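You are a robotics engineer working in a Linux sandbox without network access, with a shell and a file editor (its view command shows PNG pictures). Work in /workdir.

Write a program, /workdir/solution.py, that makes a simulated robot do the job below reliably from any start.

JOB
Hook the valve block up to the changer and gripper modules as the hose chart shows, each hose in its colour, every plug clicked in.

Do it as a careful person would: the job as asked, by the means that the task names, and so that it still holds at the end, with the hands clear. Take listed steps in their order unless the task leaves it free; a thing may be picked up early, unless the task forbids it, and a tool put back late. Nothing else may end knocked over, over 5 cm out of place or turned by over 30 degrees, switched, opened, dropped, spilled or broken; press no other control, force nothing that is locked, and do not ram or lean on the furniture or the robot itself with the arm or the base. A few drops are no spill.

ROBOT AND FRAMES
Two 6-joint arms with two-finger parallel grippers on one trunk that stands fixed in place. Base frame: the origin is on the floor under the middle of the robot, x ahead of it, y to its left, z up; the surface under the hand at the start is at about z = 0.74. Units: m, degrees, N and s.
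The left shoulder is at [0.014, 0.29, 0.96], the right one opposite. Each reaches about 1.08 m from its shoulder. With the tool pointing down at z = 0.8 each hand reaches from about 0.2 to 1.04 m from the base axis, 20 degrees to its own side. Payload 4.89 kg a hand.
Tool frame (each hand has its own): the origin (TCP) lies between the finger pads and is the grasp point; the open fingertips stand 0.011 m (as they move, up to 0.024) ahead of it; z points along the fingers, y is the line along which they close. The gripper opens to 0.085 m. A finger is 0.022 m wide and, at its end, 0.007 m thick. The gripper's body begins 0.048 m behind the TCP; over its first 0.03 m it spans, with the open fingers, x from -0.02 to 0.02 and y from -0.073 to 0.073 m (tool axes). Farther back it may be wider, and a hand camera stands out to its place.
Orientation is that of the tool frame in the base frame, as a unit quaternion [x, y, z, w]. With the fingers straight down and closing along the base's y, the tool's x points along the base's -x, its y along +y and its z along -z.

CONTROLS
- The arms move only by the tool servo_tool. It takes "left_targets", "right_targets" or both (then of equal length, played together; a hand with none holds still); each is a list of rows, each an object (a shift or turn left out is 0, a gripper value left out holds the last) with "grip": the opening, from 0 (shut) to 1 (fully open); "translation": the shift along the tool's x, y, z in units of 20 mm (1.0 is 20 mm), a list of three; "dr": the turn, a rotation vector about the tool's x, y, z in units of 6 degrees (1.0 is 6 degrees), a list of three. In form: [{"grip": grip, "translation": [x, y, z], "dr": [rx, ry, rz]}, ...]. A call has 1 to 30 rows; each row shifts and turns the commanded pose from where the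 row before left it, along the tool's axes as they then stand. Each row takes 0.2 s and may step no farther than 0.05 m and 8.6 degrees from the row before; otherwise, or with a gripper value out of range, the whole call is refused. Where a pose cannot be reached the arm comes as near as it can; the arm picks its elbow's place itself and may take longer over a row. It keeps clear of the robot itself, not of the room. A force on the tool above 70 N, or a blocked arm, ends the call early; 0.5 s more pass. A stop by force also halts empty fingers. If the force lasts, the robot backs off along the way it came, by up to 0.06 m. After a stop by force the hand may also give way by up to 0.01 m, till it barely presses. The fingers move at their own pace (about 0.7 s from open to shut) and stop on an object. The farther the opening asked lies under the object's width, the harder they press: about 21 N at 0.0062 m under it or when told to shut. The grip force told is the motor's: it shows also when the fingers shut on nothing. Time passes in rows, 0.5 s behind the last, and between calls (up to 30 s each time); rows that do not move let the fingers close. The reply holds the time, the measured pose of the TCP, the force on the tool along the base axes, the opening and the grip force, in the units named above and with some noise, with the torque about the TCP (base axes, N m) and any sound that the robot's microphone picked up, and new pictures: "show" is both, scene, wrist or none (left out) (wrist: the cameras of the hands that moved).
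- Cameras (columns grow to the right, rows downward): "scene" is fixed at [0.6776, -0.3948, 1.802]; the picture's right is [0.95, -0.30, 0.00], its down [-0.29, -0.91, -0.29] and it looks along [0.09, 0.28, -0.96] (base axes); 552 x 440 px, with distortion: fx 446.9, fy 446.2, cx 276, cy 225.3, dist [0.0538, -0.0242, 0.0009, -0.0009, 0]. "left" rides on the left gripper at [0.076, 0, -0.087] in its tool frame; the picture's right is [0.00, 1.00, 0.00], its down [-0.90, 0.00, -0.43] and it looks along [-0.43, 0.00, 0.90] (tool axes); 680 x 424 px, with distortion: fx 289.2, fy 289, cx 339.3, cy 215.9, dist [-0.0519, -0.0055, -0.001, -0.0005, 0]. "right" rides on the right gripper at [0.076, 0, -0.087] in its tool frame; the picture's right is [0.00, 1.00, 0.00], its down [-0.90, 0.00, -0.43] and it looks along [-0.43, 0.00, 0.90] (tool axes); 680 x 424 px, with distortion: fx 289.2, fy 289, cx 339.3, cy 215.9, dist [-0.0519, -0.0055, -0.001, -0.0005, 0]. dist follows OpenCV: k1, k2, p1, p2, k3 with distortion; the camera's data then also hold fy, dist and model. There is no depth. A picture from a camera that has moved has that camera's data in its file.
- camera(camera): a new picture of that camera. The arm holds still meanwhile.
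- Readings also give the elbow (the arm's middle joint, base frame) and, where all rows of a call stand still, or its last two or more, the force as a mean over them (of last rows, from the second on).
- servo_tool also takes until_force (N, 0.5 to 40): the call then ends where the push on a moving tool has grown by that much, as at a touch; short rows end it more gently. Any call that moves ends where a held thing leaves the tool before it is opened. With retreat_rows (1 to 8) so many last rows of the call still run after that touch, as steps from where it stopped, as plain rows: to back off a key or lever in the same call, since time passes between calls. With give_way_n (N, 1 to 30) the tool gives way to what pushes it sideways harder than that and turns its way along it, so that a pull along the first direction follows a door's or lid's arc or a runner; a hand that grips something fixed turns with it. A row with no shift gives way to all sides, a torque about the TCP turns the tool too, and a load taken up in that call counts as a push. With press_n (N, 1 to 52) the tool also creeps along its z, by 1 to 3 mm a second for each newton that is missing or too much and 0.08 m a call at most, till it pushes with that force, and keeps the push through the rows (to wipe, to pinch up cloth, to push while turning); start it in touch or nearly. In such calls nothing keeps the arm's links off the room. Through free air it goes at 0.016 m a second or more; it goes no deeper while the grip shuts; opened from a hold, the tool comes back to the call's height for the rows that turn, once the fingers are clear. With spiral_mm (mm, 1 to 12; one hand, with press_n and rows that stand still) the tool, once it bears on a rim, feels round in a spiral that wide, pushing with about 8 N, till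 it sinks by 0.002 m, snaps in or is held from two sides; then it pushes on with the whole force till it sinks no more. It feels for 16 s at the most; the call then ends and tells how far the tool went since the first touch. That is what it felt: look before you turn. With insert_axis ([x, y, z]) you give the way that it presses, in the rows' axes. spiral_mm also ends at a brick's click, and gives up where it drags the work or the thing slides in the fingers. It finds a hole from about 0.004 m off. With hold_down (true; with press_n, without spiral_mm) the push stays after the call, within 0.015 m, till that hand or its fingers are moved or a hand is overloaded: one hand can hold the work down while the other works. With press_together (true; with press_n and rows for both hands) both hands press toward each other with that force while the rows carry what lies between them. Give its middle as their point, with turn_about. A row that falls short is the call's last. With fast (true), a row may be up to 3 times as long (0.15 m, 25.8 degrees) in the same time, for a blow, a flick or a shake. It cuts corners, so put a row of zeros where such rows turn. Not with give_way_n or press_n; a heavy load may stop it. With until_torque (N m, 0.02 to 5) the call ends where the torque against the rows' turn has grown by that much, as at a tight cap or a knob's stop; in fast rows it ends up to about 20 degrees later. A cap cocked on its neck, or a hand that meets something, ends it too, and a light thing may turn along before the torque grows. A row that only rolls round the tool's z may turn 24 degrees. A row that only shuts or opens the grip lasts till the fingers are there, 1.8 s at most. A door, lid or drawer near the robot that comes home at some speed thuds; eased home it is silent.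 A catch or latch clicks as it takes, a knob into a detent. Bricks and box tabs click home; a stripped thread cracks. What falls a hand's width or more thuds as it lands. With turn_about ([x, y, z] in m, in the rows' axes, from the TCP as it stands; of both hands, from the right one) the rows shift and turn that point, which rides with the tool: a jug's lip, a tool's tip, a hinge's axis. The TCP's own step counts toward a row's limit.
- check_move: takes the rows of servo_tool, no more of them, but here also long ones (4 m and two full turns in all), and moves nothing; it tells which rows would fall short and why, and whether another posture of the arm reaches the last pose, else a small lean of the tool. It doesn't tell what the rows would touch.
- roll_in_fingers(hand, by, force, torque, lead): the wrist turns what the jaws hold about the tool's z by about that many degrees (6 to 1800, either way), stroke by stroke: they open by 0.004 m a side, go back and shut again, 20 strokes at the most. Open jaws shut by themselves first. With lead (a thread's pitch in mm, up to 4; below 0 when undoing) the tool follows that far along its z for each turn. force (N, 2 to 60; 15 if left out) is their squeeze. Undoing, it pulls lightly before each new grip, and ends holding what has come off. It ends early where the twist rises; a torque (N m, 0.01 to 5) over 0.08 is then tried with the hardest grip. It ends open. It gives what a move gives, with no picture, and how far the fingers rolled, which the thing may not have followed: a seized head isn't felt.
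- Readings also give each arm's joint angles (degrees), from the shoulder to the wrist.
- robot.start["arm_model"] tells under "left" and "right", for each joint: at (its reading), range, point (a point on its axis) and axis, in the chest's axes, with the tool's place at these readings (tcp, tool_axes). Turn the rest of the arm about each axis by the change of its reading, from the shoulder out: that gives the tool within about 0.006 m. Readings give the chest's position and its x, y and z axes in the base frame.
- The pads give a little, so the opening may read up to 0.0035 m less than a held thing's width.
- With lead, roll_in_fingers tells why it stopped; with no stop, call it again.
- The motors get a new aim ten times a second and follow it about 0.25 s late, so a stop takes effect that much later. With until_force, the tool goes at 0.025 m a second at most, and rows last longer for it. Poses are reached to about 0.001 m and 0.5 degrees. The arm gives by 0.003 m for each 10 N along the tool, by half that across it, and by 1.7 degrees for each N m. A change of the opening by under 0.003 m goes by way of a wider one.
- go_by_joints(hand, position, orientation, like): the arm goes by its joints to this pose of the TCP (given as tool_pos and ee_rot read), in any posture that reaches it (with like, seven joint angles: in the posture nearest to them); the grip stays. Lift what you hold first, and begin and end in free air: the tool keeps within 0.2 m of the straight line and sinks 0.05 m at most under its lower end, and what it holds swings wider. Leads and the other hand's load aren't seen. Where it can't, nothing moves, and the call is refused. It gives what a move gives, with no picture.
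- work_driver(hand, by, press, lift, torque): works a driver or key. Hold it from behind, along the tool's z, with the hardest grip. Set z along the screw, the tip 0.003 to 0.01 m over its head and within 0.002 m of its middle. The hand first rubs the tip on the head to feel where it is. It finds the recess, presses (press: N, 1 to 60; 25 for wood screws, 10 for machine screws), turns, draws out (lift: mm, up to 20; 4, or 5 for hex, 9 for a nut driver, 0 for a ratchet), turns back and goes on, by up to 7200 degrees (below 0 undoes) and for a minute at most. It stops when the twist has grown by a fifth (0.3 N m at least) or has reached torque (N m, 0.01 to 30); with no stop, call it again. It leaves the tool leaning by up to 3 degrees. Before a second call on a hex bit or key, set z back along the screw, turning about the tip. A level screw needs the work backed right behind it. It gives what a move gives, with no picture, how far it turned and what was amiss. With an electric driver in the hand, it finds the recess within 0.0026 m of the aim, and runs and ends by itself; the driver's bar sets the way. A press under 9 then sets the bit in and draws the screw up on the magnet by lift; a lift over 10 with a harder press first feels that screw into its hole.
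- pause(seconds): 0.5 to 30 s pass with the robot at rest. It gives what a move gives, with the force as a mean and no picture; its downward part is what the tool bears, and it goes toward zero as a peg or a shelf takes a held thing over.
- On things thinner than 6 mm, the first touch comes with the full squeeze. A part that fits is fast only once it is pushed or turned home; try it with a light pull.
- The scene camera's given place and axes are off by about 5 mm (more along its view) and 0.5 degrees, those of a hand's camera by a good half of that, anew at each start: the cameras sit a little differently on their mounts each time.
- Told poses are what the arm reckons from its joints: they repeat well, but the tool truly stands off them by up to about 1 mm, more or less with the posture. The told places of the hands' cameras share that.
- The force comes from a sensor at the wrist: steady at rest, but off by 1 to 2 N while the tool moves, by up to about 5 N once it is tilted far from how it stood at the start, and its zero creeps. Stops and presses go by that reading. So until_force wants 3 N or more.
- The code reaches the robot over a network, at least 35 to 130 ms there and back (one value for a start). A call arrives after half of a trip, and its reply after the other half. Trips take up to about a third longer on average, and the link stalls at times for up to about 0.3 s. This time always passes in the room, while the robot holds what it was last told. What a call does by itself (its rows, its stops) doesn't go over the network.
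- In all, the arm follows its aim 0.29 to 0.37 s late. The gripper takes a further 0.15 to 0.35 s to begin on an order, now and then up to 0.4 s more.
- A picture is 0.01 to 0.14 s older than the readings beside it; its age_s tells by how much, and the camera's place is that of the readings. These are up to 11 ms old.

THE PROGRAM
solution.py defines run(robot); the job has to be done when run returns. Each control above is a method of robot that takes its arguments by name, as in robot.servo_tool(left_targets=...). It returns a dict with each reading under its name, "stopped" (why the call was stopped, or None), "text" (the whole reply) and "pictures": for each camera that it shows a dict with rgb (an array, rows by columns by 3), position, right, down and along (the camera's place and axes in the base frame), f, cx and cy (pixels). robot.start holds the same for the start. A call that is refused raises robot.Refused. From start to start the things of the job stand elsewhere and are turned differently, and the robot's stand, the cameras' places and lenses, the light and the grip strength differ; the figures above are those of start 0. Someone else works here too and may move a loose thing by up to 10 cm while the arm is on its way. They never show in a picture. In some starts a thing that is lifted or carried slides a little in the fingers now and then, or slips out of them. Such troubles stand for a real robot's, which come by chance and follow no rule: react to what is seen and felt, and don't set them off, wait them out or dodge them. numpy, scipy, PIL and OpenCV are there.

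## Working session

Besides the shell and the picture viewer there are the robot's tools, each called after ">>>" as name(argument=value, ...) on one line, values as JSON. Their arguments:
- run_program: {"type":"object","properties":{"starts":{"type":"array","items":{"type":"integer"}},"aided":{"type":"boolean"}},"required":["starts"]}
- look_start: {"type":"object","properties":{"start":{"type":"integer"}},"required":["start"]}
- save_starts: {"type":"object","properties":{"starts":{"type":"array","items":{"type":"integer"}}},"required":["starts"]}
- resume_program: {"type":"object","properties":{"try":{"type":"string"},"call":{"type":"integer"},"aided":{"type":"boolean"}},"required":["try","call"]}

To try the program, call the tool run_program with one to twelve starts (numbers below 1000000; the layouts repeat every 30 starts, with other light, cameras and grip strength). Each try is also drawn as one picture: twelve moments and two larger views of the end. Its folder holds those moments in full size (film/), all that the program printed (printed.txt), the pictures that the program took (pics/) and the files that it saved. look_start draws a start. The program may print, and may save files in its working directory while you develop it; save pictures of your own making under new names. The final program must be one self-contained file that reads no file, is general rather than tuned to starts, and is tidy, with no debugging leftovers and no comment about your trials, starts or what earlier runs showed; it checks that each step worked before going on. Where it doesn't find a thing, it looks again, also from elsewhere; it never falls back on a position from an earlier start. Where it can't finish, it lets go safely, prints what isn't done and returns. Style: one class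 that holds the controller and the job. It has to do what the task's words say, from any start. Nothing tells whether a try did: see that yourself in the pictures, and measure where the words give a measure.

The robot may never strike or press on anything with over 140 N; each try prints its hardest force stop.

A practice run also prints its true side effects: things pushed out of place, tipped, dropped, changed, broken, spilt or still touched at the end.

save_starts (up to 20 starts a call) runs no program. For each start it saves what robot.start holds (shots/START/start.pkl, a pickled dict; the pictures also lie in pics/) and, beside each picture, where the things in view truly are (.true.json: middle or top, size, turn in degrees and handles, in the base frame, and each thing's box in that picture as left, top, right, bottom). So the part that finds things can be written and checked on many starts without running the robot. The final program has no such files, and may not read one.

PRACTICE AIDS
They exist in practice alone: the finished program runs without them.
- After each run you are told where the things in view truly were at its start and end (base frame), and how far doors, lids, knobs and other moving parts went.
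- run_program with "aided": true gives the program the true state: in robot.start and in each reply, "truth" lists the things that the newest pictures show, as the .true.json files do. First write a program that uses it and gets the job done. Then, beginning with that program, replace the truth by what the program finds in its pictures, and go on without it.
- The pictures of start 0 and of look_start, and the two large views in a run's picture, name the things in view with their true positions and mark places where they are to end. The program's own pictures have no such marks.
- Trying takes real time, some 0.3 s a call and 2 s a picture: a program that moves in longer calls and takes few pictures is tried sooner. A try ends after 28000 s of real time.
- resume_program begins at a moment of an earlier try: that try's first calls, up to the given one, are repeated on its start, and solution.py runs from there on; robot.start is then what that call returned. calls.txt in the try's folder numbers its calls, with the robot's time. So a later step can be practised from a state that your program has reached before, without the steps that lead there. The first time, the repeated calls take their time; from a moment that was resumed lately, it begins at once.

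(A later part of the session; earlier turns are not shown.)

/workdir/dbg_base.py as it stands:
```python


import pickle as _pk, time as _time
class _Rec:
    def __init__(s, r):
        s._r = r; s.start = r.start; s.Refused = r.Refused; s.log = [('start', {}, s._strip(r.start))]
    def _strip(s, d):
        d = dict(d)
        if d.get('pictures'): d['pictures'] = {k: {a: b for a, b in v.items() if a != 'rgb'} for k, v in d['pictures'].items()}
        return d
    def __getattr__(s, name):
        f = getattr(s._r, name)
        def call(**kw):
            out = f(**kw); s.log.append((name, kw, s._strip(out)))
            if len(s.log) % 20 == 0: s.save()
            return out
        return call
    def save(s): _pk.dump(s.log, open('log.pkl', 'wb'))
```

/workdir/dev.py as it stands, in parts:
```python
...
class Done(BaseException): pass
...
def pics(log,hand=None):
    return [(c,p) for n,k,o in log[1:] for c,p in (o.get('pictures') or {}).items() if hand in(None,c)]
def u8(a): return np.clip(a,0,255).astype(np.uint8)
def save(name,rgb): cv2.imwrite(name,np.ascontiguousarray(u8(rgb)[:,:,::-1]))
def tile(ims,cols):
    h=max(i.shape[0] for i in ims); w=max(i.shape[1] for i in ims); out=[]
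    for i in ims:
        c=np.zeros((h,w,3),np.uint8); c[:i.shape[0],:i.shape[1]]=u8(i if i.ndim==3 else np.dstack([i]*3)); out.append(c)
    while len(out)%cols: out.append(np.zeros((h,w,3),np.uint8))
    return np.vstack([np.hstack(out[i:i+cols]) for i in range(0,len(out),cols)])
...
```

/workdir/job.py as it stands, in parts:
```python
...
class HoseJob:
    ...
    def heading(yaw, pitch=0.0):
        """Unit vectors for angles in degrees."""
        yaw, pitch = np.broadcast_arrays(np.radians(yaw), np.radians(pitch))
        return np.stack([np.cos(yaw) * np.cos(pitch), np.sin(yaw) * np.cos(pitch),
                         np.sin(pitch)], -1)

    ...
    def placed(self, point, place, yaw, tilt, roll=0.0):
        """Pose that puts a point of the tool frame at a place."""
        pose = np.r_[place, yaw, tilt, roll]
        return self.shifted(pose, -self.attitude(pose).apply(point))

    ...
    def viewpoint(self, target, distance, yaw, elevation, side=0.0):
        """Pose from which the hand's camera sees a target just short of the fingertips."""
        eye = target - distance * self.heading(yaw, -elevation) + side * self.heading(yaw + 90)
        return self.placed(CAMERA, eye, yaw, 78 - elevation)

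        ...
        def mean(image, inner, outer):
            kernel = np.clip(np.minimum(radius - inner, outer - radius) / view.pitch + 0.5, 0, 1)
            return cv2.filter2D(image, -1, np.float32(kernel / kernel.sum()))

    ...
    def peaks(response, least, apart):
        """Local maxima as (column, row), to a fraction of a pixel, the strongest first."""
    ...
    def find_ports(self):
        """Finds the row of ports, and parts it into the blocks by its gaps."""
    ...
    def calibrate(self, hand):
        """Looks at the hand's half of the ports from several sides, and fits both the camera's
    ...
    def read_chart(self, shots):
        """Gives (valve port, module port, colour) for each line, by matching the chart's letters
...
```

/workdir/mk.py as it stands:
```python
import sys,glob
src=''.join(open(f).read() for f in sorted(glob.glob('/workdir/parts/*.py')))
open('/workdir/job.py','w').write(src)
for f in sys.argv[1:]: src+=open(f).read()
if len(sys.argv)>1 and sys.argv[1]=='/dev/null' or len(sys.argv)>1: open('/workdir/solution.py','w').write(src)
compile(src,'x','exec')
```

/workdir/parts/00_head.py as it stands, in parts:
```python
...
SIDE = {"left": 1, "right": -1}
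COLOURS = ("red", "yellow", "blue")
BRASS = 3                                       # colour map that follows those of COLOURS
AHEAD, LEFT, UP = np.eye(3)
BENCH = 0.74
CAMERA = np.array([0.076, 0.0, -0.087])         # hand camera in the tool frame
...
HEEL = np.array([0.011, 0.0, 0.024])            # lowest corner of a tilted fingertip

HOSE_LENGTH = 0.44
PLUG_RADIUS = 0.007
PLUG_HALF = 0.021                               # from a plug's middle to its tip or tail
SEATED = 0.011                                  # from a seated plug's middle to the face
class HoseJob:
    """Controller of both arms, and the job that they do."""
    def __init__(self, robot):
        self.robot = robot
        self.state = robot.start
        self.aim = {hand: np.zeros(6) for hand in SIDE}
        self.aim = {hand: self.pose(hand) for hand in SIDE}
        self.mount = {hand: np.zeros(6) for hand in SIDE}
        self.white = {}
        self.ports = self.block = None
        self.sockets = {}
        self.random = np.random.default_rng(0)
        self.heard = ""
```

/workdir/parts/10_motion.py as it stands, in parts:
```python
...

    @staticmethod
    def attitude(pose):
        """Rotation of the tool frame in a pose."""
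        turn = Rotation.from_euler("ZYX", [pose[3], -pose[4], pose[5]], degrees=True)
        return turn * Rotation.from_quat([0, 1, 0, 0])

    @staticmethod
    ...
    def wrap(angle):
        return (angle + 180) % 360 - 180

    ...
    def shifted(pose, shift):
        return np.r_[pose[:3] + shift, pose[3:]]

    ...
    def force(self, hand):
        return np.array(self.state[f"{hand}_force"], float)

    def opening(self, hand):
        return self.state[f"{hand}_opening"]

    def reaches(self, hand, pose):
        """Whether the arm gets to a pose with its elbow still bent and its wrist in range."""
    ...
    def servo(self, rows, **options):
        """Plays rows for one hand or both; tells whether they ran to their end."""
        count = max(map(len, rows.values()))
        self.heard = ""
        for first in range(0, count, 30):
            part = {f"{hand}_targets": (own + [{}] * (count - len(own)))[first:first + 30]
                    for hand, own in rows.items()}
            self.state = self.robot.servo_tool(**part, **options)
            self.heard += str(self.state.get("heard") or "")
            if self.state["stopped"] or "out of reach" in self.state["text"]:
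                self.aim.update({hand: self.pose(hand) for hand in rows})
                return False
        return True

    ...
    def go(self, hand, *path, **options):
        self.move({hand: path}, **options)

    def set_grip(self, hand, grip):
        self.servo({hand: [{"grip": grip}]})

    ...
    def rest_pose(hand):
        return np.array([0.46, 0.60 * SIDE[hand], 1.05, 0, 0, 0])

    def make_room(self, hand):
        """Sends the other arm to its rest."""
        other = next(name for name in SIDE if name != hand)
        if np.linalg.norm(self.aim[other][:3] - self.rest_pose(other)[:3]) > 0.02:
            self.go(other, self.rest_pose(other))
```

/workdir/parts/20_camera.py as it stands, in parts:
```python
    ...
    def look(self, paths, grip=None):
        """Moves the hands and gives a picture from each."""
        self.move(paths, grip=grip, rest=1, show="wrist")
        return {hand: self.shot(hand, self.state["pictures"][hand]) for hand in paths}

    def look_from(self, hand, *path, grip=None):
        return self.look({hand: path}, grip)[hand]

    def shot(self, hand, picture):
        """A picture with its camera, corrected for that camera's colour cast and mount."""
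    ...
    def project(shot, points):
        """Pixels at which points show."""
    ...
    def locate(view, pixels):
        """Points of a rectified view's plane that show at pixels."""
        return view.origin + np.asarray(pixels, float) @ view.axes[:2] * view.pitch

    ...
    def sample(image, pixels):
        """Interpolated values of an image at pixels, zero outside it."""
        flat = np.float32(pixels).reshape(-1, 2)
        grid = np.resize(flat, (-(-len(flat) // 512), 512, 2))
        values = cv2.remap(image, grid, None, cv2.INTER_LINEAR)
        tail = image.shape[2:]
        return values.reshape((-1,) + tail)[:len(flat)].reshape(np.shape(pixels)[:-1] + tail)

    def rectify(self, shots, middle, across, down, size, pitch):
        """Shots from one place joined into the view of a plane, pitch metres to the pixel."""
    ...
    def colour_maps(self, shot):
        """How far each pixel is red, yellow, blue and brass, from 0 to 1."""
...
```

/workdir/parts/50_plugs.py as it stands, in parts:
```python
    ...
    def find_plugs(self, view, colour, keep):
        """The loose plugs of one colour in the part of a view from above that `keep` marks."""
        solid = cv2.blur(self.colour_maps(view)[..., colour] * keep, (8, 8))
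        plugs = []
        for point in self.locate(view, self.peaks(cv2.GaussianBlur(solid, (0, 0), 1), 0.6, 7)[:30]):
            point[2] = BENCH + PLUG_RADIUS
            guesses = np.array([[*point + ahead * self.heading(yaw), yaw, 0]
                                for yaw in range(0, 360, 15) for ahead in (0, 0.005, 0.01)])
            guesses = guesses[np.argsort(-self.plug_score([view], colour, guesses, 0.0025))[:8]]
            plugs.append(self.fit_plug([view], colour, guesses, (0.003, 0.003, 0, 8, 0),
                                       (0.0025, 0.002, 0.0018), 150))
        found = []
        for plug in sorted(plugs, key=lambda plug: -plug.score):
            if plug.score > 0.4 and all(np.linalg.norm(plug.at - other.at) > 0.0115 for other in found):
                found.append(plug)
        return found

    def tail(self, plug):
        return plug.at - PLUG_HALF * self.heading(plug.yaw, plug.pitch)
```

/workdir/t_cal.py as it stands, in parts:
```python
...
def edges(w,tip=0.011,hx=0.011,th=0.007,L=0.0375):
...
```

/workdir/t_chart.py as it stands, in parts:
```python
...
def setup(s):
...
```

View /workdir/tmp/a.png

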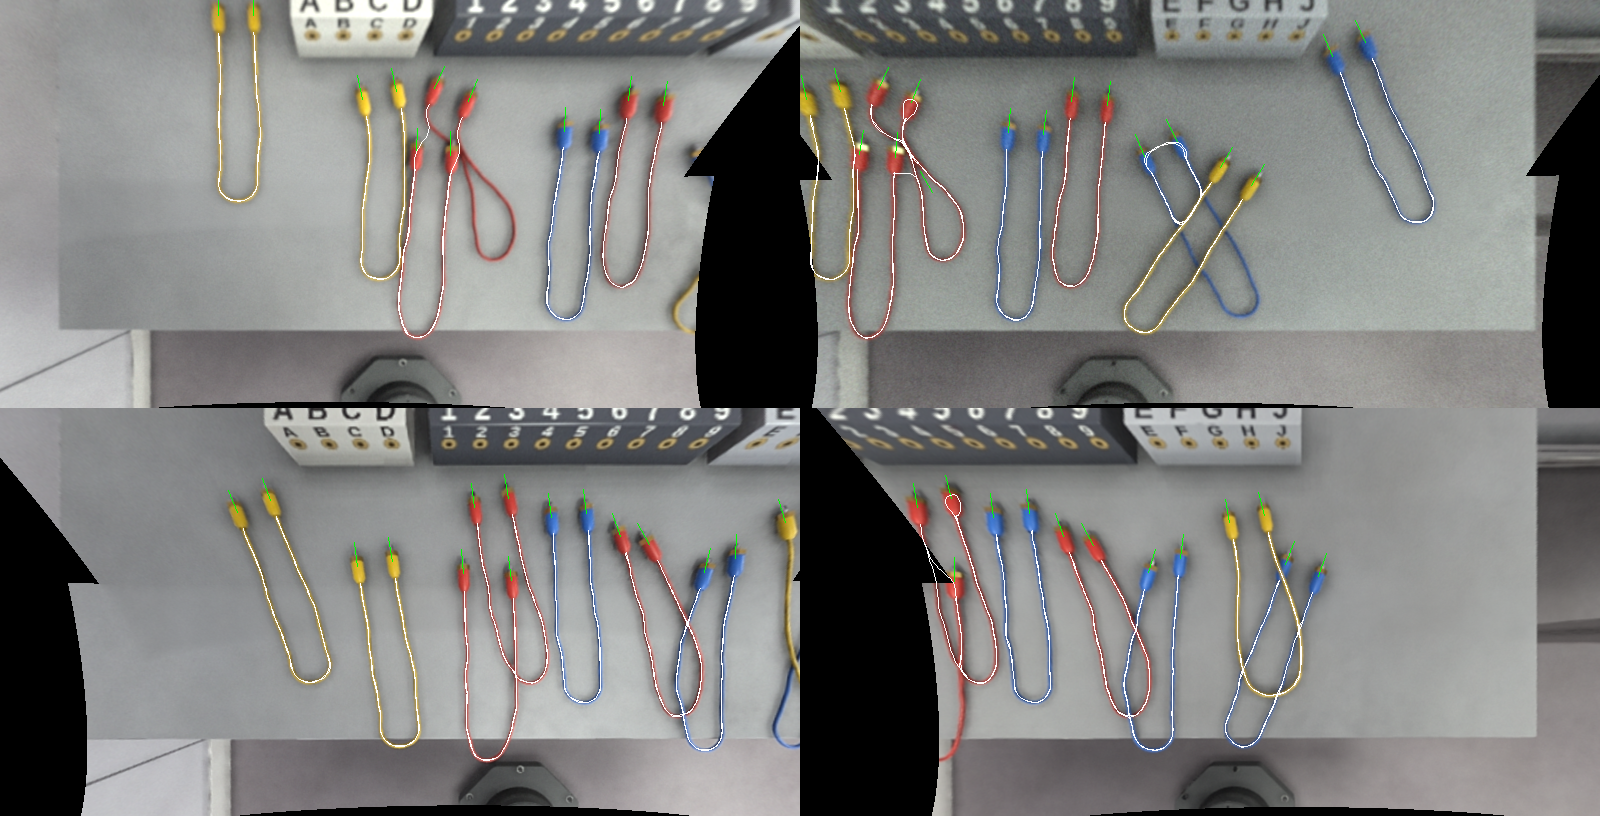

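```bash
cd /workdir && cat > parts/55_hoses.py <<'E'

    # ------------------------------------------------------------------- hoses

    def panorama(self, places):
        """The bench from above, as each hand's camera sees it from its place along the blocks."""
        depth = self.ports[:, 0].mean() - 0.225
        shots = [self.look({hand: [self.placed(CAMERA, [depth, y, BENCH + 0.36], 0, tilt)]
                            for hand, y in places.items()}, grip=1) for tilt in (14, -18)]
        middle = np.r_[self.ports[:, :2].mean(axis=0) - [0.16, 0], BENCH + 0.004]
        return [self.rectify([taken[hand] for taken in shots], middle, -LEFT, -AHEAD,
                             (1.44, 0.56), 0.00125) for hand in places]

    def block_gap(self, points):
        """How far points lie outside the ground that the blocks and the chart stand on."""
        ahead = self.ports[:, 0].min() - points[..., 0]
        beside = np.maximum(points[..., 1] - self.ports[0, 1], self.ports[-1, 1] - points[..., 1]) - 0.02
        return np.hypot(np.maximum(ahead, 0), np.maximum(beside, 0))

    def overview(self, views):
        """Joins views from above; each part comes from the camera that is nearest to it."""
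        rows, columns = views[0].seen.shape
        ground = self.locate(views[0], np.dstack(np.meshgrid(np.arange(columns), np.arange(rows))))
        source = np.argmin([np.abs(ground[..., 1] - view.eye[1]) + ~view.seen for view in views], axis=0)
        plugs, maps = [], 0
        for index, view in enumerate(views):
            keep = view.seen & (self.block_gap(ground) > 0)
            maps = maps + self.colour_maps(view) * (keep & (source == index))[..., None]
            keep &= cv2.dilate(np.uint8(source == index), np.ones((1, 51))) > 0
            plugs += [plug for colour in range(len(COLOURS)) for plug in self.find_plugs(view, colour, keep)]
        seen = np.any([view.seen for view in views], axis=0)
        scene = Record(**{**vars(views[0]), "maps": maps, "seen": seen, "ground": ground, "plugs": []})
        for plug in sorted(plugs, key=lambda plug: -plug.score):
            if all(np.linalg.norm(plug.at - other.at) > 0.0115 for other in scene.plugs):
                scene.plugs.append(plug)
        return scene

    def outline(self, scene, plugs, margin):
        """Mask of the plugs in a view from above."""
        mask = np.zeros(scene.seen.shape, np.uint8)
        for plug in plugs:
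            ends = plug.at + np.outer([-0.013, 0.012], self.heading(plug.yaw))
            one, other = np.int32(np.round((ends - scene.origin) @ scene.axes[:2].T / scene.pitch)).tolist()
            cv2.line(mask, one, other, 1, round(2 * (PLUG_RADIUS + margin) / scene.pitch))
        return mask > 0

    def hose_likeness(self, scene, colour):
        """1 along the middle of a hose of that colour, 0 on bare bench, and between where
        something else may hide it."""
        maps = cv2.GaussianBlur(scene.maps[..., :BRASS], (0, 0), 0.6)
        ridges = maps / np.maximum(cv2.dilate(maps, np.ones((5, 5))), 0.25)
        hidden = 0.55 * np.maximum(np.delete(ridges, colour, 2).max(axis=2), ~scene.seen)
        likeness = np.maximum(np.minimum(ridges[..., colour] / 0.85, 1), hidden)
        return np.float32(np.where(self.outline(scene, scene.plugs, 0.001), 0.55, likeness))

    def trace(self, scene, likeness, plug, others):
        """Follows the hose from a plug by a beam search; gives the cost and the course of the
        best way of a hose's length to each of the other plugs."""
        step = 0.005
        turns = np.radians([0, -4, 4, -10, 10, -19, 19, -32, 32])

        def outlet(end):
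            ends = np.array([self.tail(end), end.at])
            tail, middle = (ends - scene.origin) @ scene.axes[:2].T @ [1, 1j] / scene.pitch
            return tail, np.angle(tail - middle)

        start, angle = outlet(plug)
        sideways = np.linspace(-2, 2, 3)[:, None] * 1j * np.exp(1j * angle)
        places, angles = (part.ravel() for part in np.broadcast_arrays(start + sideways, angle + turns))
        costs = np.zeros(len(places))
        history, best = [], {}
        outlets = [outlet(other) for other in others]
        for count in range(1, int(1.2 * HOSE_LENGTH / step)):
            angles = (angles[:, None] + turns).ravel()
            move = step / scene.pitch * np.exp(1j * angles)
            places = np.repeat(places, len(turns)) + move
            gain = sum(self.sample(likeness, np.c_[at.real, at.imag]) for at in (places, places - move / 2))
            costs = (costs[:, None] + 2 * turns ** 2).ravel() + 1 - gain / 2
            order = np.argsort(costs)
            cells = (places.real // 2.5 * 1000 + places.imag // 2.5) * 100 + angles % (2 * np.pi) // 0.2
            kept = order[np.sort(np.unique(cells[order], return_index=True)[1])[:700]]
            places, angles, costs = places[kept], angles[kept], costs[kept]
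            history.append((places, kept // len(turns)))
            for index, (end, outward) in enumerate(outlets if count * step > 0.7 * HOSE_LENGTH else ()):
                miss = np.abs(places - end) * scene.pitch
                excess = count * step + miss - HOSE_LENGTH
                total = (costs + (miss / 0.005) ** 2 + 2 * (1 + np.cos(angles - outward))
                         + np.hypot(1, excess / 0.01) - 1)
                state = np.argmin(total)
                if miss[state] < 0.012 and total[state] < best.get(index, (np.inf,))[0]:
                    best[index] = (total[state], count, state)
        ways = {}
        for index, (cost, count, state) in best.items():
            course = []
            for places, parents in history[count - 1::-1]:
                course.append(places[state])
                state = parents[state]
            course = np.array([start] + course[::-1])
            ways[index] = cost, self.locate(scene, np.c_[course.real, course.imag])
        return ways
E
python - <<'E'
s=open('/workdir/parts/50_plugs.py').read()
a=s.index("        found = []\n        for plug in sorted"); b=s.index("    def tail")
s=s[:a]+"        return [plug for plug in plugs if plug.score > 0.45]\n\n"+s[b:]
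open('/workdir/parts/50_plugs.py','w').write(s)
s=open('/workdir/parts/00_head.py').read()
s=s.replace("HOSE_LENGTH = 0.44","HOSE_LENGTH = 0.45")
open('/workdir/parts/00_head.py','w').write(s)
E
python mk.py && cat > t_survey.py <<'E'
from t_chart import *
ims=[]
for s in (0,2,5,8,11,14):
    j,r,shots=setup(s)
    middle=np.r_[j.ports[:,:2].mean(0)-[0.16,0],BENCH+0.004]
    t0=time.time()
    V=[j.rectify([j.shot(*p) for p in pics(r.log,h)[-2:]],middle,-LEFT,-AHEAD,(1.44,0.56),0.00125) for h in SIDE]
    v=j.overview(V); t1=time.time()
    im=u8(np.where((v.ground[...,1]>0)[...,None],V[0].rgb,V[1].rgb)*1.2)
    px=lambda P:((P-v.origin)@v.axes[:2].T/v.pitch).round().astype(np.int32)
    for c in range(3):
        P=[p for p in v.plugs if p.colour==c]; L=j.hose_likeness(v,c); out=[]
        for k,p in enumerate(P):
            a,b=px(np.array([p.at,p.at+0.03*j.heading(p.yaw)])); cv2.line(im,a,b,(0,255,0),1)
            w=j.trace(v,L,p,P); w={i:x for i,x in w.items() if i!=k}
            o=sorted((round(float(x[0]),1),i,len(x[1])) for i,x in w.items())
            out.append(f'{k}:'+'/'.join(f'{i}({c},{n})' for c,i,n in o[:2]))
            if o: cv2.polylines(im,[px(w[o[0][1]][1])],False,(255,255,255),1)
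        print(s,c,round(min(p.score for p in P),2),*out)
    print(round(t1-t0,2),round(time.time()-t1,2))
    ims.append(im[40:400,150:1000])
save('tmp/a.png',tile(ims,2))
E
python t_survey.py
```

```text
0 0 0.78 0:2(3.2,89) 1:5(3.0,89)/4(10.9,103) 2:0(2.6,89) 3:4(6.3,89)/5(15.3,85) 4:3(6.1,89)/1(10.6,103) 5:1(3.0,89)/4(17.2,72)
0 1 0.65 0:1(2.4,90) 1:0(3.1,90) 2:3(2.7,90) 3:2(2.5,90) 4:5(2.7,90) 5:4(3.1,90)
0 2 0.72 0:1(3.6,91) 1:0(3.6,91) 2:3(10.7,91) 3:2(10.4,91) 4:5(4.2,91) 5:4(4.6,91)
0.71 3.26
2 0 0.88 0:1(3.5,90) 1:0(3.5,89)/3(15.3,100) 2:3(3.8,89)/0(13.7,87) 3:2(2.9,89) 4:5(6.4,89) 5:4(6.0,89)
2 1 0.78 0:1(9.2,90) 1:0(9.2,90) 2:4(5.9,90) 3:5(2.4,90) 4:2(6.1,90) 5:3(2.5,90)
2 2 0.85 0:5(5.0,91) 1:4(3.7,90) 2:3(3.3,91) 3:2(3.5,91) 4:1(4.1,90) 5:0(4.5,91)
0.62 3.25
5 0 0.86 0:5(4.8,89)/4(10.9,86) 1:4(3.2,90) 2:3(3.0,89) 3:2(2.8,90)/1(26.0,107) 4:1(3.4,90)/0(10.6,87) 5:0(4.3,90)/4(18.0,72)
5 1 0.74 0:3(6.4,90) 1:2(2.7,90) 2:1(2.7,90)/0(20.6,105) 3:0(6.4,90) 4:5(2.9,90) 5:4(2.9,90)
5 2 0.7 0:1(5.6,91) 1:0(6.6,92) 2:3(3.0,91) 3:2(3.1,91) 4:5(4.1,91) 5:4(3.6,91)
0.61 2.83
8 0 0.91 0:3(3.2,89) 1:2(3.6,89)/4(3.9,93) 2:1(3.3,89)/4(4.7,94) 3:0(3.0,89) 4:5(3.7,89)/1(4.1,93) 5:4(2.9,89)/2(6.1,85)
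8 1 0.81 0:1(2.4,90) 1:0(2.7,90) 2:3(2.1,90) 3:2(2.6,90) 4:5(2.6,90) 5:4(2.9,90)
8 2 0.81 0:1(3.1,91) 1:0(2.8,91) 2:3(3.5,91) 3:2(3.2,91) 4:5(3.2,91) 5:4(3.9,91)
0.52 2.86
11 0 0.86 0:2(2.9,89)/3(12.3,108) 1:5(4.4,89) 2:0(3.0,89)/4(13.0,69) 3:4(3.2,89)/0(12.3,108) 4:3(3.0,89)/2(12.8,69) 5:1(4.5,89)
11 1 0.8 0:1(2.8,90) 1:0(2.7,90) 2:4(4.1,90) 3:5(2.9,90) 4:2(3.9,90) 5:3(2.7,90)
11 2 0.62 0:1(5.3,91) 1:0(4.7,91) 2:4(3.4,91) 3:5(10.1,91) 4:2(3.6,91) 5:3(10.5,90)
0.5 2.54
14 0 0.86 0:3(4.2,89)/1(15.8,72) 1:5(4.9,90)/0(15.5,84) 2:4(8.1,89) 3:0(4.3,89)/5(15.8,108) 4:2(8.4,89) 5:1(5.8,90)/3(15.9,108)
14 1 0.78 0:3(3.0,90) 1:2(3.9,91) 2:1(4.0,90) 3:0(2.9,90) 4:5(2.9,90) 5:4(2.8,90)
14 2 0.82 0:3(2.9,91)/2(14.9,102) 1:2(5.3,91)/3(12.8,84) 2:1(5.4,91)/3(8.6,91) 3:0(3.0,91)/2(8.9,91) 4:5(3.5,90) 5:4(3.7,90)
0.58 3.18
```

View /workdir/tmp/a.png

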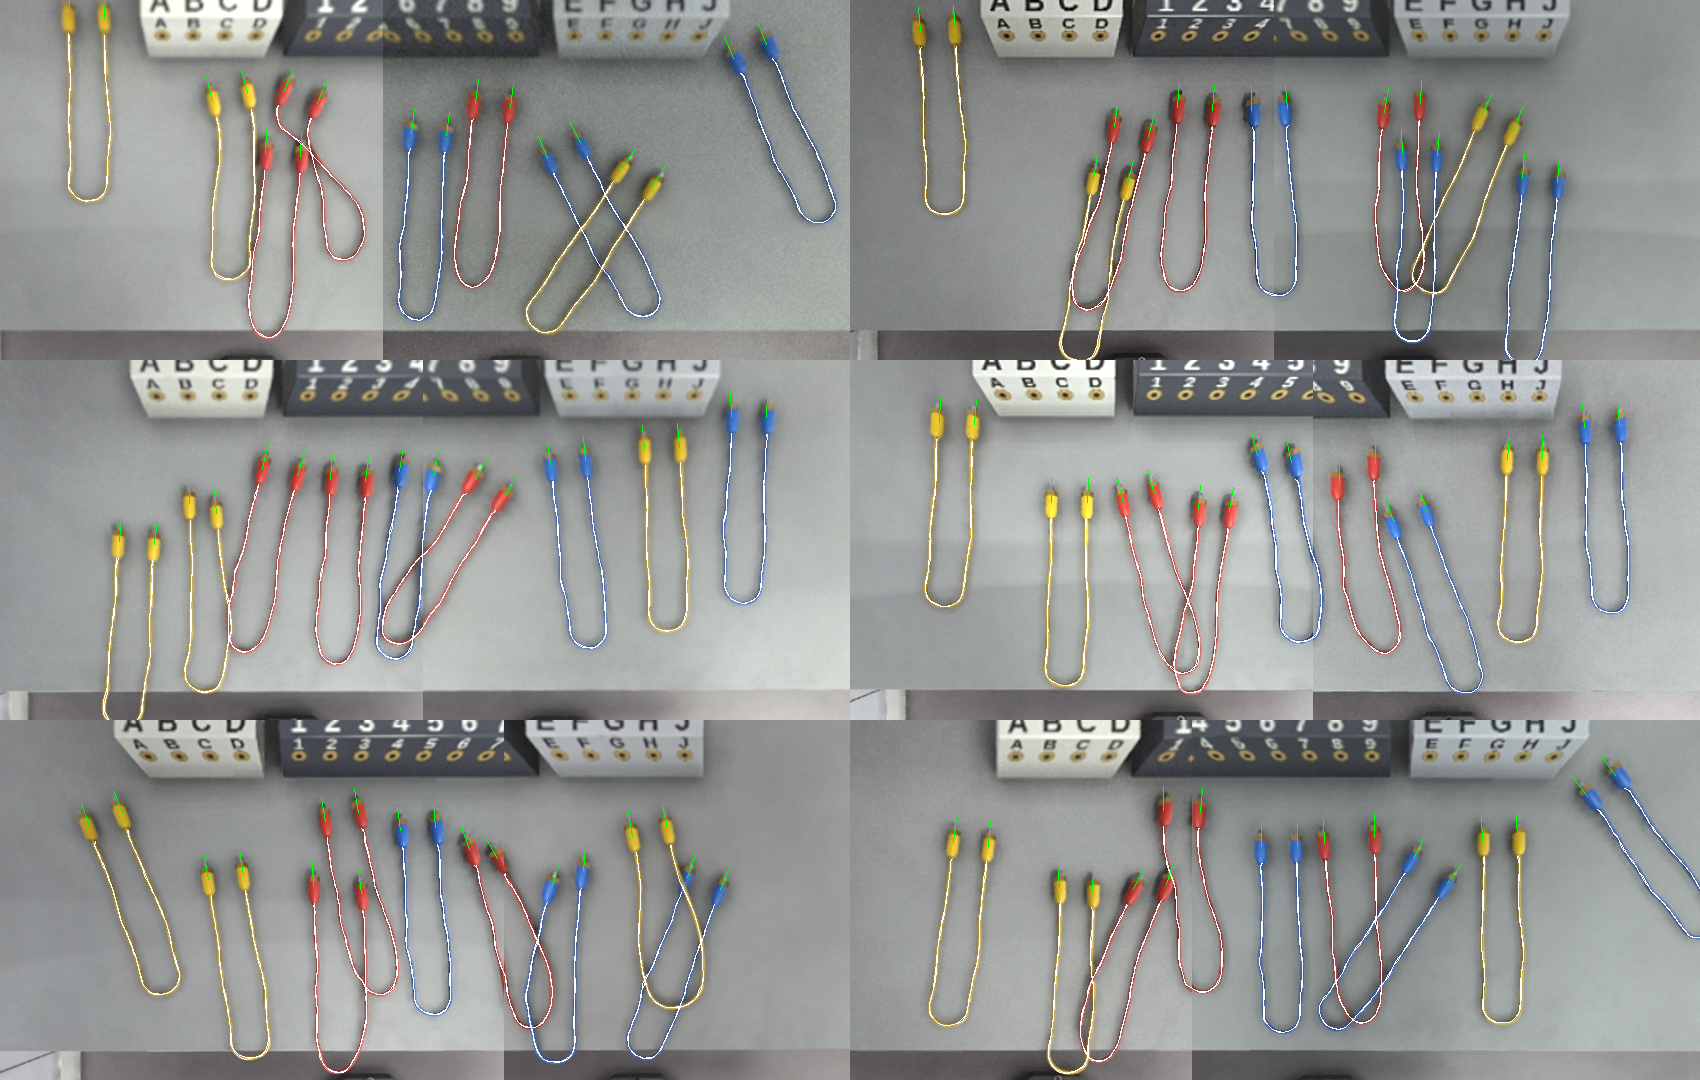

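```bash
cd /workdir && cat > parts/50_plugs.py <<'E'

    # ------------------------------------------------------------------- plugs

    @staticmethod
    def plug_pattern(gap):
        """Points just in and outside a plug's outlines (mm along it, across it and toward the
        camera), with the weights that they give to the sleeve's colour and to brass."""
        rows = [(-10, 2, 6.5, 1, 0), (-2, 2, 6.5, 1, 0)]
        for sign in (1, -1):
            inward = sign * gap
            rows += [(along, 7 - inward, 0, sign, 0) for along in (-14, -9, -4, 1)]
            rows += [(-18.5, 5.4 - inward, -2.5, sign, 0), (-21 + inward, 3.4 - sign, -1.5, sign, 0)]
            for across, up in ((2, 7), (5, 5)):
                rows += [(5 + inward, across, up, 0, sign), (11 - inward, across, up, 0, sign / 2)]
        return rows

    @staticmethod
    def hose_pattern(gap):
        """The same for a short piece of hose."""
        return [(along, across, 0, weight, 0) for along in (-9, -4.5, 0, 4.5, 9)
                for across, weight in ((0.7, 1), (2.2 + gap, -0.7))]

    def agreement(self, shots, colour, pattern, parts):
        """How well parts (rows of x, y, z, yaw, pitch) agree with the shots, 1 at best."""
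        pattern = np.r_[pattern, np.multiply(pattern, [1, -1, 1, 1, 1])]
        points, weights = pattern[:, :3] / 1000, pattern[:, 3:] / np.maximum(pattern[:, 3:], 0).sum()
        axis = self.heading(parts[:, 3], parts[:, 4])
        score = 0
        for shot in shots:
            across = np.cross(axis, shot.eye - parts[:, :3])
            across /= np.linalg.norm(across, axis=1, keepdims=True)
            frames = np.stack([axis, across, np.cross(across, axis)], 1)
            pixels = self.project(shot, parts[:, None, :3] + points @ frames)
            values = self.sample(self.colour_maps(shot), pixels)
            score = score + values[..., colour] @ weights[:, 0] + values[..., BRASS] @ weights[:, 1]
        return score / len(shots)

    def fit(self, shots, colour, pattern, guesses, spread, gaps, count=500):
        """Refines guesses of a plug or a piece of hose by random steps along the rows of
        `spread`; steps and pattern narrow from round to round."""
        parts, spread = np.atleast_2d(guesses), np.array(spread, float)
        for gap in gaps:
            steps = self.random.normal(size=(count, len(spread))) @ spread
            parts = np.r_[parts, self.random.choice(parts, count) + steps]
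            scores = self.agreement(shots, colour, pattern(gap), parts)
            parts, spread = parts[np.argsort(-scores)[:12]], spread * 0.6
        return Record(colour=colour, at=parts[0, :3], yaw=self.wrap(parts[0, 3]), pitch=parts[0, 4],
                      score=scores.max(), eye=shots[0].eye, port=None)

    def find_plugs(self, view, colour, keep):
        """The plugs of one colour in the part of a view from above that `keep` marks."""
        solid = cv2.GaussianBlur(cv2.blur(self.colour_maps(view)[..., colour] * keep, (7, 7)), (0, 0), 1.3)
        spread = np.diag([0.003, 0.003, 0, 8, 0])
        plugs = []
        for point in self.locate(view, self.peaks(solid, 0.55, 7)[:30]):
            point[2] = BENCH + PLUG_RADIUS
            guesses = np.array([[*point + ahead * self.heading(yaw), yaw, 0]
                                for yaw in range(0, 360, 15) for ahead in (0, 0.005, 0.01)])
            scores = self.agreement([view], colour, self.plug_pattern(2.5), guesses)
            plugs.append(self.fit([view], colour, self.plug_pattern, guesses[np.argsort(-scores)[:8]],
                                  spread, (2.5, 2, 1.8), 150))
        return [plug for plug in plugs if plug.score > 0.45]

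    def tail(self, plug):
        return plug.at - PLUG_HALF * self.heading(plug.yaw, plug.pitch)

    def close_look(self, hand, part, yaw):
        """Poses for pictures of a part from two sides, and a spare one from lower down."""
        outward = np.sign(part.at[1] - self.ports[:, 1].mean()) * np.sign(np.cos(np.radians(yaw)))
        sides = [(0.07, -0.07), (0.12 * outward, 0), (-0.12 * outward, 0)]
        if part.at[0] > self.ports[:, 0].min() - 0.01:
            sides = sides[1:]
        for turn, elevation, pair in product((yaw, yaw / 2, 0), (62, 50), sides):
            poses = [self.viewpoint(part.at, 0.21, turn, elevation, side) for side in pair]
            poses.append(self.viewpoint(part.at, 0.23, turn, elevation - 20, np.mean(pair)))
            if all(self.reaches(hand, pose) for pose in poses):
                return poses
        raise RuntimeError("there is no way to look closely")

    def locate_part(self, shots, part, pattern):
        """Where a part that was seen from above lies in space."""
        sight = (part.eye - part.at) / (part.eye - part.at)[2]
        guesses = [[*part.at + rise * sight, part.yaw, 0] for rise in (0, 0, 0, 0.005, 0.012, 0.022, 0.035)]
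        spread = np.diag([0.004, 0.004, 0.004, 9, 10])
        if pattern == self.hose_pattern:
            spread[:2, :3] = 0.003 * self.heading(part.yaw + 90), 0.004 * sight
            spread[2] = 0
        return self.fit(shots, part.colour, pattern, guesses, spread, (3, 2.2, 1.6, 1.2, 1, 1, 1), 900)

    def crowding(self, shots, pose, part, radius):
        """Volume in mm3 of other hoses and plugs where the fingers would go, or between them."""
        x, y, z = np.meshgrid(np.arange(-0.011, 0.012, 0.002), np.arange(-0.04, 0.04, 0.0015),
                              np.arange(-0.03, 0.024, 0.002))
        inside = np.abs(y) < READY * 0.0425 + 0.0075 + 0.4 * np.maximum(0.012 - z, 0)
        points = pose[:3] + self.attitude(pose).apply(np.c_[x[inside], y[inside], z[inside]])
        points = points[points[:, 2] > BENCH + 0.001]
        axis = self.heading(part.yaw, part.pitch)
        filled, clear_of_part = 1, False
        for shot in shots:
            values = self.sample(self.colour_maps(shot), self.project(shot, points))[:, :BRASS]
            across = np.cross(axis, points - shot.eye)
            beside = np.abs(across @ (part.at - shot.eye)) / np.linalg.norm(across, axis=1) > radius + 0.0015
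            filled = np.minimum(filled, values)
            clear_of_part = clear_of_part + beside * 1
        return 6 * int(np.sum((filled.max(axis=1) > 0.5) & (clear_of_part >= len(shots) - 0)))
E
python - <<'E'
s=open('/workdir/parts/55_hoses.py').read()
s=s.replace('''            plugs += [plug for colour in range(len(COLOURS)) for plug in self.find_plugs(view, colour, keep)]
''','''            seated = [self.seated_plug(port, view) for port in self.seated]
            plugs += [plug for colour in range(len(COLOURS)) for plug in self.find_plugs(view, colour, keep)
                      if all(np.linalg.norm(plug.at - other.at) > 0.015
                             for other in seated if other.colour == colour)]
''')
s=s.replace('''    def overview(self, views):''','''    def seated_plug(self, port, view):
        """A plug in a port, as it shows in a view from above."""
        at = self.locate(view, self.project(view, self.ports[port] - SEATED * AHEAD))
        return Record(colour=self.seated[port], at=at, yaw=0.0, pitch=0.0, port=port, eye=view.eye)

    def overview(self, views):''')
s=s.replace('''                excess = count * step + miss - HOSE_LENGTH
''','''                excess = count * step + miss - HOSE_LENGTH - raised[index]
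''').replace('''        outlets = [outlet(other) for other in others]
''','''        outlets = [outlet(other) for other in others]
        raised = [0 if plug.port is None and other.port is None else 0.015 for other in others]
''')
s=s.replace('''            ends = plug.at + np.outer([-0.013, 0.012], self.heading(plug.yaw))
            one, other = np.int32(np.round((ends - scene.origin) @ scene.axes[:2].T / scene.pitch)).tolist()
''','''            ends = plug.at + np.outer([-0.015, 0.009], self.heading(plug.yaw))
            one, other = np.int32(np.round(self.on_map(scene, ends))).tolist()
''').replace('''            ends = np.array([self.tail(end), end.at])
            tail, middle = (ends - scene.origin) @ scene.axes[:2].T @ [1, 1j] / scene.pitch
''','''            tail, middle = self.on_map(scene, np.array([self.tail(end), end.at])) @ [1, 1j]
''').replace('''    def outline(self''','''    @staticmethod
    def on_map(scene, points):
        """Pixels of a view from above that lie under points."""
        return (points - scene.origin) @ scene.axes[:2].T / scene.pitch

    def outline(self''')
s+='''
    def pairings(self, ends, ways):
        """Every way to pair ends off, with its cost; an end may stay single."""
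        if not ends:
            return [(0.0, [])]
        first, options = ends[0], []
        for cost, pairs in self.pairings(ends[1:], ways):
            options.append((cost + 14, pairs + [(first,)]))
        for other in ends[1:]:
            if (first, other) in ways:
                options += [(cost + ways[first, other][0], pairs + [(first, other)])
                            for cost, pairs in self.pairings([end for end in ends[1:] if end != other], ways)]
        return options

    def find_hoses(self, scene, colour, anchors):
        """Pairs the loose plugs of a colour, and the seated ones whose hose is still loose."""
        count = 2 * sum(row[2] == colour for row in self.chart) - list(self.seated.values()).count(colour)
        ends = [plug for plug in anchors if plug.colour == colour]
        ends += [plug for plug in scene.plugs if plug.colour == colour][:count + 1]
        likeness = self.hose_likeness(scene, colour)
        ways = {}
        for one, plug in enumerate(ends):
            for other, (cost, course) in self.trace(scene, likeness, plug, ends).items():
                pair = min(one, other), max(one, other)
                cost += self.unlikelihood(ends[pair[0]], ends[pair[1]])
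                if one != other and ends[pair[1]].port is None and cost < ways.get(pair, (np.inf,))[0]:
                    ways[pair] = cost, course if one < other else course[::-1]
        options = sorted(self.pairings(list(range(len(ends))), ways))
        hoses = []
        for pair in options[0][1]:
            rival = min((cost for cost, pairs in options if pair not in pairs), default=np.inf)
            course = ways[pair][1] if len(pair) == 2 else np.array([self.tail(ends[pair[0]])])
            hoses.append(Record(colour=colour, ends=[ends[index] for index in pair], course=course,
                                certainty=rival - options[0][0]))
        return hoses

    def unlikelihood(self, one, other):
        """Cost of pairing a seated plug with one that lies where another hose's plug lay before."""
        unmoved = any(plug.colour == other.colour and np.linalg.norm(plug.at - other.at) < 0.012
                      and abs(self.wrap(plug.yaw - other.yaw)) < 20 for plug in self.strangers)
        return 5.0 if one.port is not None and unmoved else 0.0

    def survey(self, places, colours):
        """Looks at the bench from above and makes out the loose hoses of these colours."""
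        views = self.panorama(places)
        self.edges = self.edges or self.find_edges(views)
        scene = self.overview(views)
        anchors = [self.seated_plug(port, min(views, key=lambda view: abs(view.eye[1] - self.ports[port, 1])))
                   for row in self.open_rows() for port in row[:2] if port in self.seated]
        scene.hoses = [hose for colour in colours for hose in self.find_hoses(scene, colour, anchors)]
        return scene

    def find_edges(self, views):
        """The bench's front edge, and how far it surely reaches to either side of the blocks."""
        middle = (self.ports[0] + self.ports[-1]) / 2

        def first_step(view, start, outward, length):
            reach = np.arange(0, length, 0.002)
            lines = np.linspace(-0.1, 0.1, 60)[:, None, None] * np.cross(outward, UP)
            pixels = self.on_map(view, start + lines + reach[:, None] * outward)
            shade = np.log(self.sample(view.rgb, pixels) + 1)
            steps = np.abs(np.median(shade[:, 3:] - shade[:, :-3], axis=0)).max(axis=1)
            return reach[np.argmax(np.r_[steps > max(0.035, 4 * np.median(steps)), True])]

        spare = min(first_step(view, self.ports[end] + [-0.16, 0.1 * side, 0], side * LEFT, 0.26)
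                    for view, end, side in zip(views, (0, -1), SIDE.values()))
        depth = min(first_step(view, np.array([middle[0] - 0.15, view.eye[1], 0]), -AHEAD, 0.26)
                    for view in views)
        return Record(front=middle[0] - 0.15 - depth, left=self.ports[0, 1] + 0.1 + spare,
                      right=self.ports[-1, 1] - 0.1 - spare)
'''
open('/workdir/parts/55_hoses.py','w').write(s)
s=open('/workdir/parts/00_head.py').read()
s=s.replace("HOSE_LENGTH = 0.45","HOSE_LENGTH = 0.445")
s=s.replace('''
HOSE_LENGTH''','''READY = 0.27                                    # grip value that just clears a plug
CARRY = BENCH + 0.125                           # height of the TCP over blocks and hoses

HOSE_RADIUS = 0.002
HOSE_LENGTH''')
s=s.replace('''        self.sockets = {}
''','''        self.sockets = {}
        self.chart = []
        self.edges = None
        self.seated = {}
        self.strangers = []
        self.setbacks = []
        self.moves_aside = 0
        self.picked = None
        self.seats_in_doubt = False
''')
open('/workdir/parts/00_head.py','w').write(s)
s=open('/workdir/parts/10_motion.py').read()
s=s.replace('''            self.heard += str(self.state.get("heard") or "")
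''','''            self.heard += str(self.state.get("heard") or "")
            self.seats_in_doubt |= "pop" in self.heard
''')
open('/workdir/parts/10_motion.py','w').write(s)
E
cat > parts/60_handle.py <<'E'

    # ---------------------------------------------------------------- handling

    @staticmethod
    def grip_point(tilt):
        """Middle of a held plug in the tool frame, the fingers tilted that much against it."""
        cos, sin = np.cos(np.radians(tilt)), np.sin(np.radians(tilt))
        return HEEL + 0.015 * np.array([-cos, 0, sin]) + 0.0058 * np.array([-sin, 0, -cos])

    def backed(self, pose, distance):
        """A pose drawn back along the fingers."""
        return self.shifted(pose, -distance * self.attitude(pose).apply(UP))

    def clears_blocks(self, at, yaw):
        """Whether gripper and camera keep off the blocks when they take something there."""
        corners = np.array(list(product((0.005, -0.04, -0.13), (0.046, -0.046))))
        return self.block_gap(at + corners @ self.heading(np.array([yaw, yaw + 90]))).min() > 0.001

    def plug_grasp(self, plug, port):
        """Hand, tilt against the plug and pose with which it can be taken and put into a port."""
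        if not self.clears_blocks(plug.at, plug.yaw):
            return None
        hands = sorted(SIDE, key=lambda hand: -SIDE[hand] * (2 * self.ports[port, 1] + plug.at[1]))
        for tilt, hand, turns in product((20, 28), hands, (0, 360, -360)):
            held = self.grip_point(tilt)
            pose = self.placed(held, plug.at, plug.yaw + turns, np.clip(tilt + plug.pitch, -10, 38))
            ends = pose, self.placed(held, self.ports[port] - 0.006 * AHEAD, 0, tilt)
            if all(self.reaches(hand, end) and self.reaches(hand, self.backed(end, 0.09)) for end in ends):
                return hand, tilt, pose
        return None

    def note_setback(self, at):
        self.setbacks.append(at)

    def setbacks_at(self, at):
        """How often something went wrong at about this place."""
        return sum(np.linalg.norm((at - place)[:2]) < 0.025 for place in self.setbacks)

    def take(self, hand, pose, low, high):
        """Closes the fingers at a pose; the opening has to end between low and high."""
        self.go(hand, self.backed(pose, 0.09), self.backed(pose, 0.03), grip=READY)
        self.go(hand, pose, step=0.01)
        if np.linalg.norm(self.force(hand)) > 14:
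            raise RuntimeError("something is in the fingers' way")
        self.set_grip(hand, 0)
        if not low < self.opening(hand) < high:
            raise RuntimeError("the fingers missed it")
        self.picked = hand, pose

    def let_go(self, hand):
        self.picked = None
        self.set_grip(hand, READY)
        self.go(hand, self.backed(self.aim[hand], 0.025), self.backed(self.aim[hand], 0.09))

    def carry(self, hand, *path, **options):
        """Moves with something in the fingers, and checks that it is still there."""
        before = self.opening(hand)
        self.go(hand, *path, **options)
        if self.opening(hand) < 0.5 * before:
            raise RuntimeError("it slipped out of the fingers")

    def connect(self, rough, port, anchor=None):
        """Picks a loose plug up and clicks it into a port; gives False if it is too hemmed in."""
        hand, _, pose = self.plug_grasp(rough, port)
        self.make_room(hand)
        tries = self.setbacks_at(rough.at)
        self.note_setback(rough.at)
        poses = self.close_look(hand, rough, pose[3])
        shots = [self.look_from(hand, pose, grip=READY) for pose in poses[:2]]
        for spare in (poses[2], None):
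            plug = self.locate_part(shots, rough, self.plug_pattern)
            if abs(plug.at[2] - BENCH - PLUG_RADIUS) < 0.002 and abs(plug.pitch) < 5:
                plug.at[2], plug.pitch = (plug.at[2] + BENCH + PLUG_RADIUS) / 2, 0.0
            grasp = self.plug_grasp(plug, port)
            if plug.score < 0.4 or grasp is None or grasp[0] != hand:
                raise RuntimeError("the plug is not where it was seen")
            _, tilt, pose = grasp
            crowding = self.crowding(shots, pose, plug, PLUG_RADIUS)
            if crowding < 40 or spare is None:
                break
            shots.append(self.look_from(hand, spare))
        if crowding > 100 * 2 ** tries:
            return False
        self.take(hand, pose, 0.0105, 0.0165)
        held = self.attitude(pose).inv().apply(plug.at - pose[:3])
        self.bring(hand, port, held, pose[4] - plug.pitch, anchor)
        self.insert(hand, port, plug.colour, held, pose[4] - plug.pitch)
        self.setbacks.pop()
        return True

    def facing(self, hand, port, held, tilt, gap, shift=(0, 0, 0)):
        """Pose that holds the plug in line with a port, its tip `gap` short of the face."""
        socket = self.sockets[hand][port]
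        return self.placed(held, socket[:3] + shift - (PLUG_HALF + gap) * self.heading(socket[3]),
                           socket[3], tilt)

    def bring(self, hand, port, held, tilt, anchor):
        """Carries the plug over the other hoses to just above its port, its own hose kept slack."""
        first = self.backed(self.aim[hand], 0.02)
        lifted = self.backed(self.aim[hand], CARRY - self.aim[hand][2])
        lifted[0] = min(lifted[0], self.ports[port, 0] - 0.05)
        if anchor is not None:
            toward = (self.ports[anchor] - lifted[:3]) * [1, 1, 0]
            slack = toward * max(1 - 0.33 / np.linalg.norm(toward), 0)
            first, lifted = self.shifted(first, 0.1 * slack), self.shifted(lifted, 0.6 * slack)
        above = self.facing(hand, port, held, tilt, 0.011, 0.028 * UP)
        self.carry(hand, first, lifted, self.backed(above, CARRY - above[2]), above,
                   step=0.025, rest=1, show="wrist")

    def held_plug(self, hand, colour, held, tilt):
        """Place in the tool frame and tilt of the plug as the last picture shows it, and the
        line of sight to it, along which its place stays uncertain."""
        shot, pose = self.shot(hand, self.state["pictures"][hand]), self.pose(hand)
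        turn = self.attitude(pose)
        at = pose[:3] + turn.apply(held)
        sight = (at - shot.eye) / np.linalg.norm(at - shot.eye)
        spread = [[*0.003 * np.cross(sight, LEFT), 0, 0], [*0.001 * LEFT, 0, 0], [0, 0, 0, 0, 7]]
        plug = self.fit([shot], colour, self.plug_pattern, [*at, pose[3], pose[4] - tilt], spread,
                        (2.5, 1.8, 1.2, 0.9, 0.7, 0.7))
        if plug.score < 0.35 or abs(plug.pitch) > 20:
            raise RuntimeError("the plug sits badly in the fingers")
        return turn.inv().apply(plug.at - pose[:3]) * [1, 0, 1], pose[4] - plug.pitch, turn.inv().apply(sight)

    def push(self, hand, port, held, tilt, shift, force):
        """Pushes the plug toward its seat until it resists; gives how far its tip is in."""
        goal = self.facing(hand, port, held, tilt, SEATED - PLUG_HALF - 0.012, shift)
        if self.servo({hand: self.rows(self.aim[hand], [goal], 0.0016)}, until_force=force):
            self.aim[hand] = goal
        pose, socket = self.pose(hand), self.sockets[hand][port]
        middle = pose[:3] + self.attitude(pose).apply(held)
        return (middle - socket[:3]) @ self.heading(socket[3]) + PLUG_HALF

    def insert(self, hand, port, colour, held, tilt):
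        """Clicks the held plug into the port; after a miss it feels about for the hole."""
        held, tilt, sight = self.held_plug(hand, colour, held, tilt)
        for attempt, (across, up) in enumerate(((0, 0), (0, 0), (0, 3), (0, -3), (3, 0), (-3, 0))):
            shift = (across * LEFT + up * UP) / 1000
            self.carry(hand, self.facing(hand, port, held, tilt, 0.007, shift), step=0.012)
            depth = self.push(hand, port, held, tilt, shift, 12)
            if "snap" not in self.heard and depth > 0.003:
                depth = self.push(hand, port, held, tilt, shift, 18)
            if "snap" in self.heard:
                self.seated[port] = colour
                self.let_go(hand)
                return
            if attempt == 0 and abs(depth) < 0.006:
                held = held - sight * depth / self.attitude(self.aim[hand]).apply(sight)[0]
        self.carry(hand, self.facing(hand, port, held, tilt, 0.011), step=0.012)
        raise RuntimeError("the plug would not click in")

    def recover(self):
        """Puts down what a hand still holds, and lifts both hands clear."""
        if self.picked and self.opening(self.picked[0]) > 0.002:
            hand, pose = self.picked
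            self.picked = None
            here = self.aim[hand]
            self.go(hand, self.shifted(here, max(CARRY - here[2], 0) * UP),
                    self.backed(pose, CARRY - pose[2]), self.backed(pose, 0.012), step=0.025)
        self.picked = None
        for hand in SIDE:
            if self.aim[hand][2] < CARRY:
                self.let_go(hand)
E
cat > parts/65_aside.py <<'E'

    # ------------------------------------------------------------ laying aside

    def clutter(self, scene, hose):
        """Mask of all hoses and plugs but one hose's own."""
        own = np.uint8(self.outline(scene, hose.ends, 0.004))
        cv2.polylines(own, [np.int32(np.round(self.on_map(scene, hose.course)))], False, 1, 7)
        coloured = scene.maps[..., :BRASS] > 0.25
        coloured[own > 0, hose.colour] = False
        if hose.colour != COLOURS.index("yellow"):
            coloured[self.outline(scene, hose.ends, 0.004), COLOURS.index("yellow")] = False
        return coloured.any(axis=2)

    def room(self, scene, mask):
        """Distance of each place in a view from above from what a mask marks."""
        return cv2.distanceTransform(np.uint8(~mask), cv2.DIST_L2, 3) * scene.pitch

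    def finger_room(self, scene, room, at, yaw):
        """Free room round the place where the fingers would come down."""
        offsets = np.array(list(product((-0.007, 0, 0.007), (-0.014, -0.005, 0.005, 0.014))))
        points = at + offsets @ self.heading(np.array([yaw, yaw + 90]))
        return float(self.sample(room, self.on_map(scene, points)).min())

    def under_row(self, row, points):
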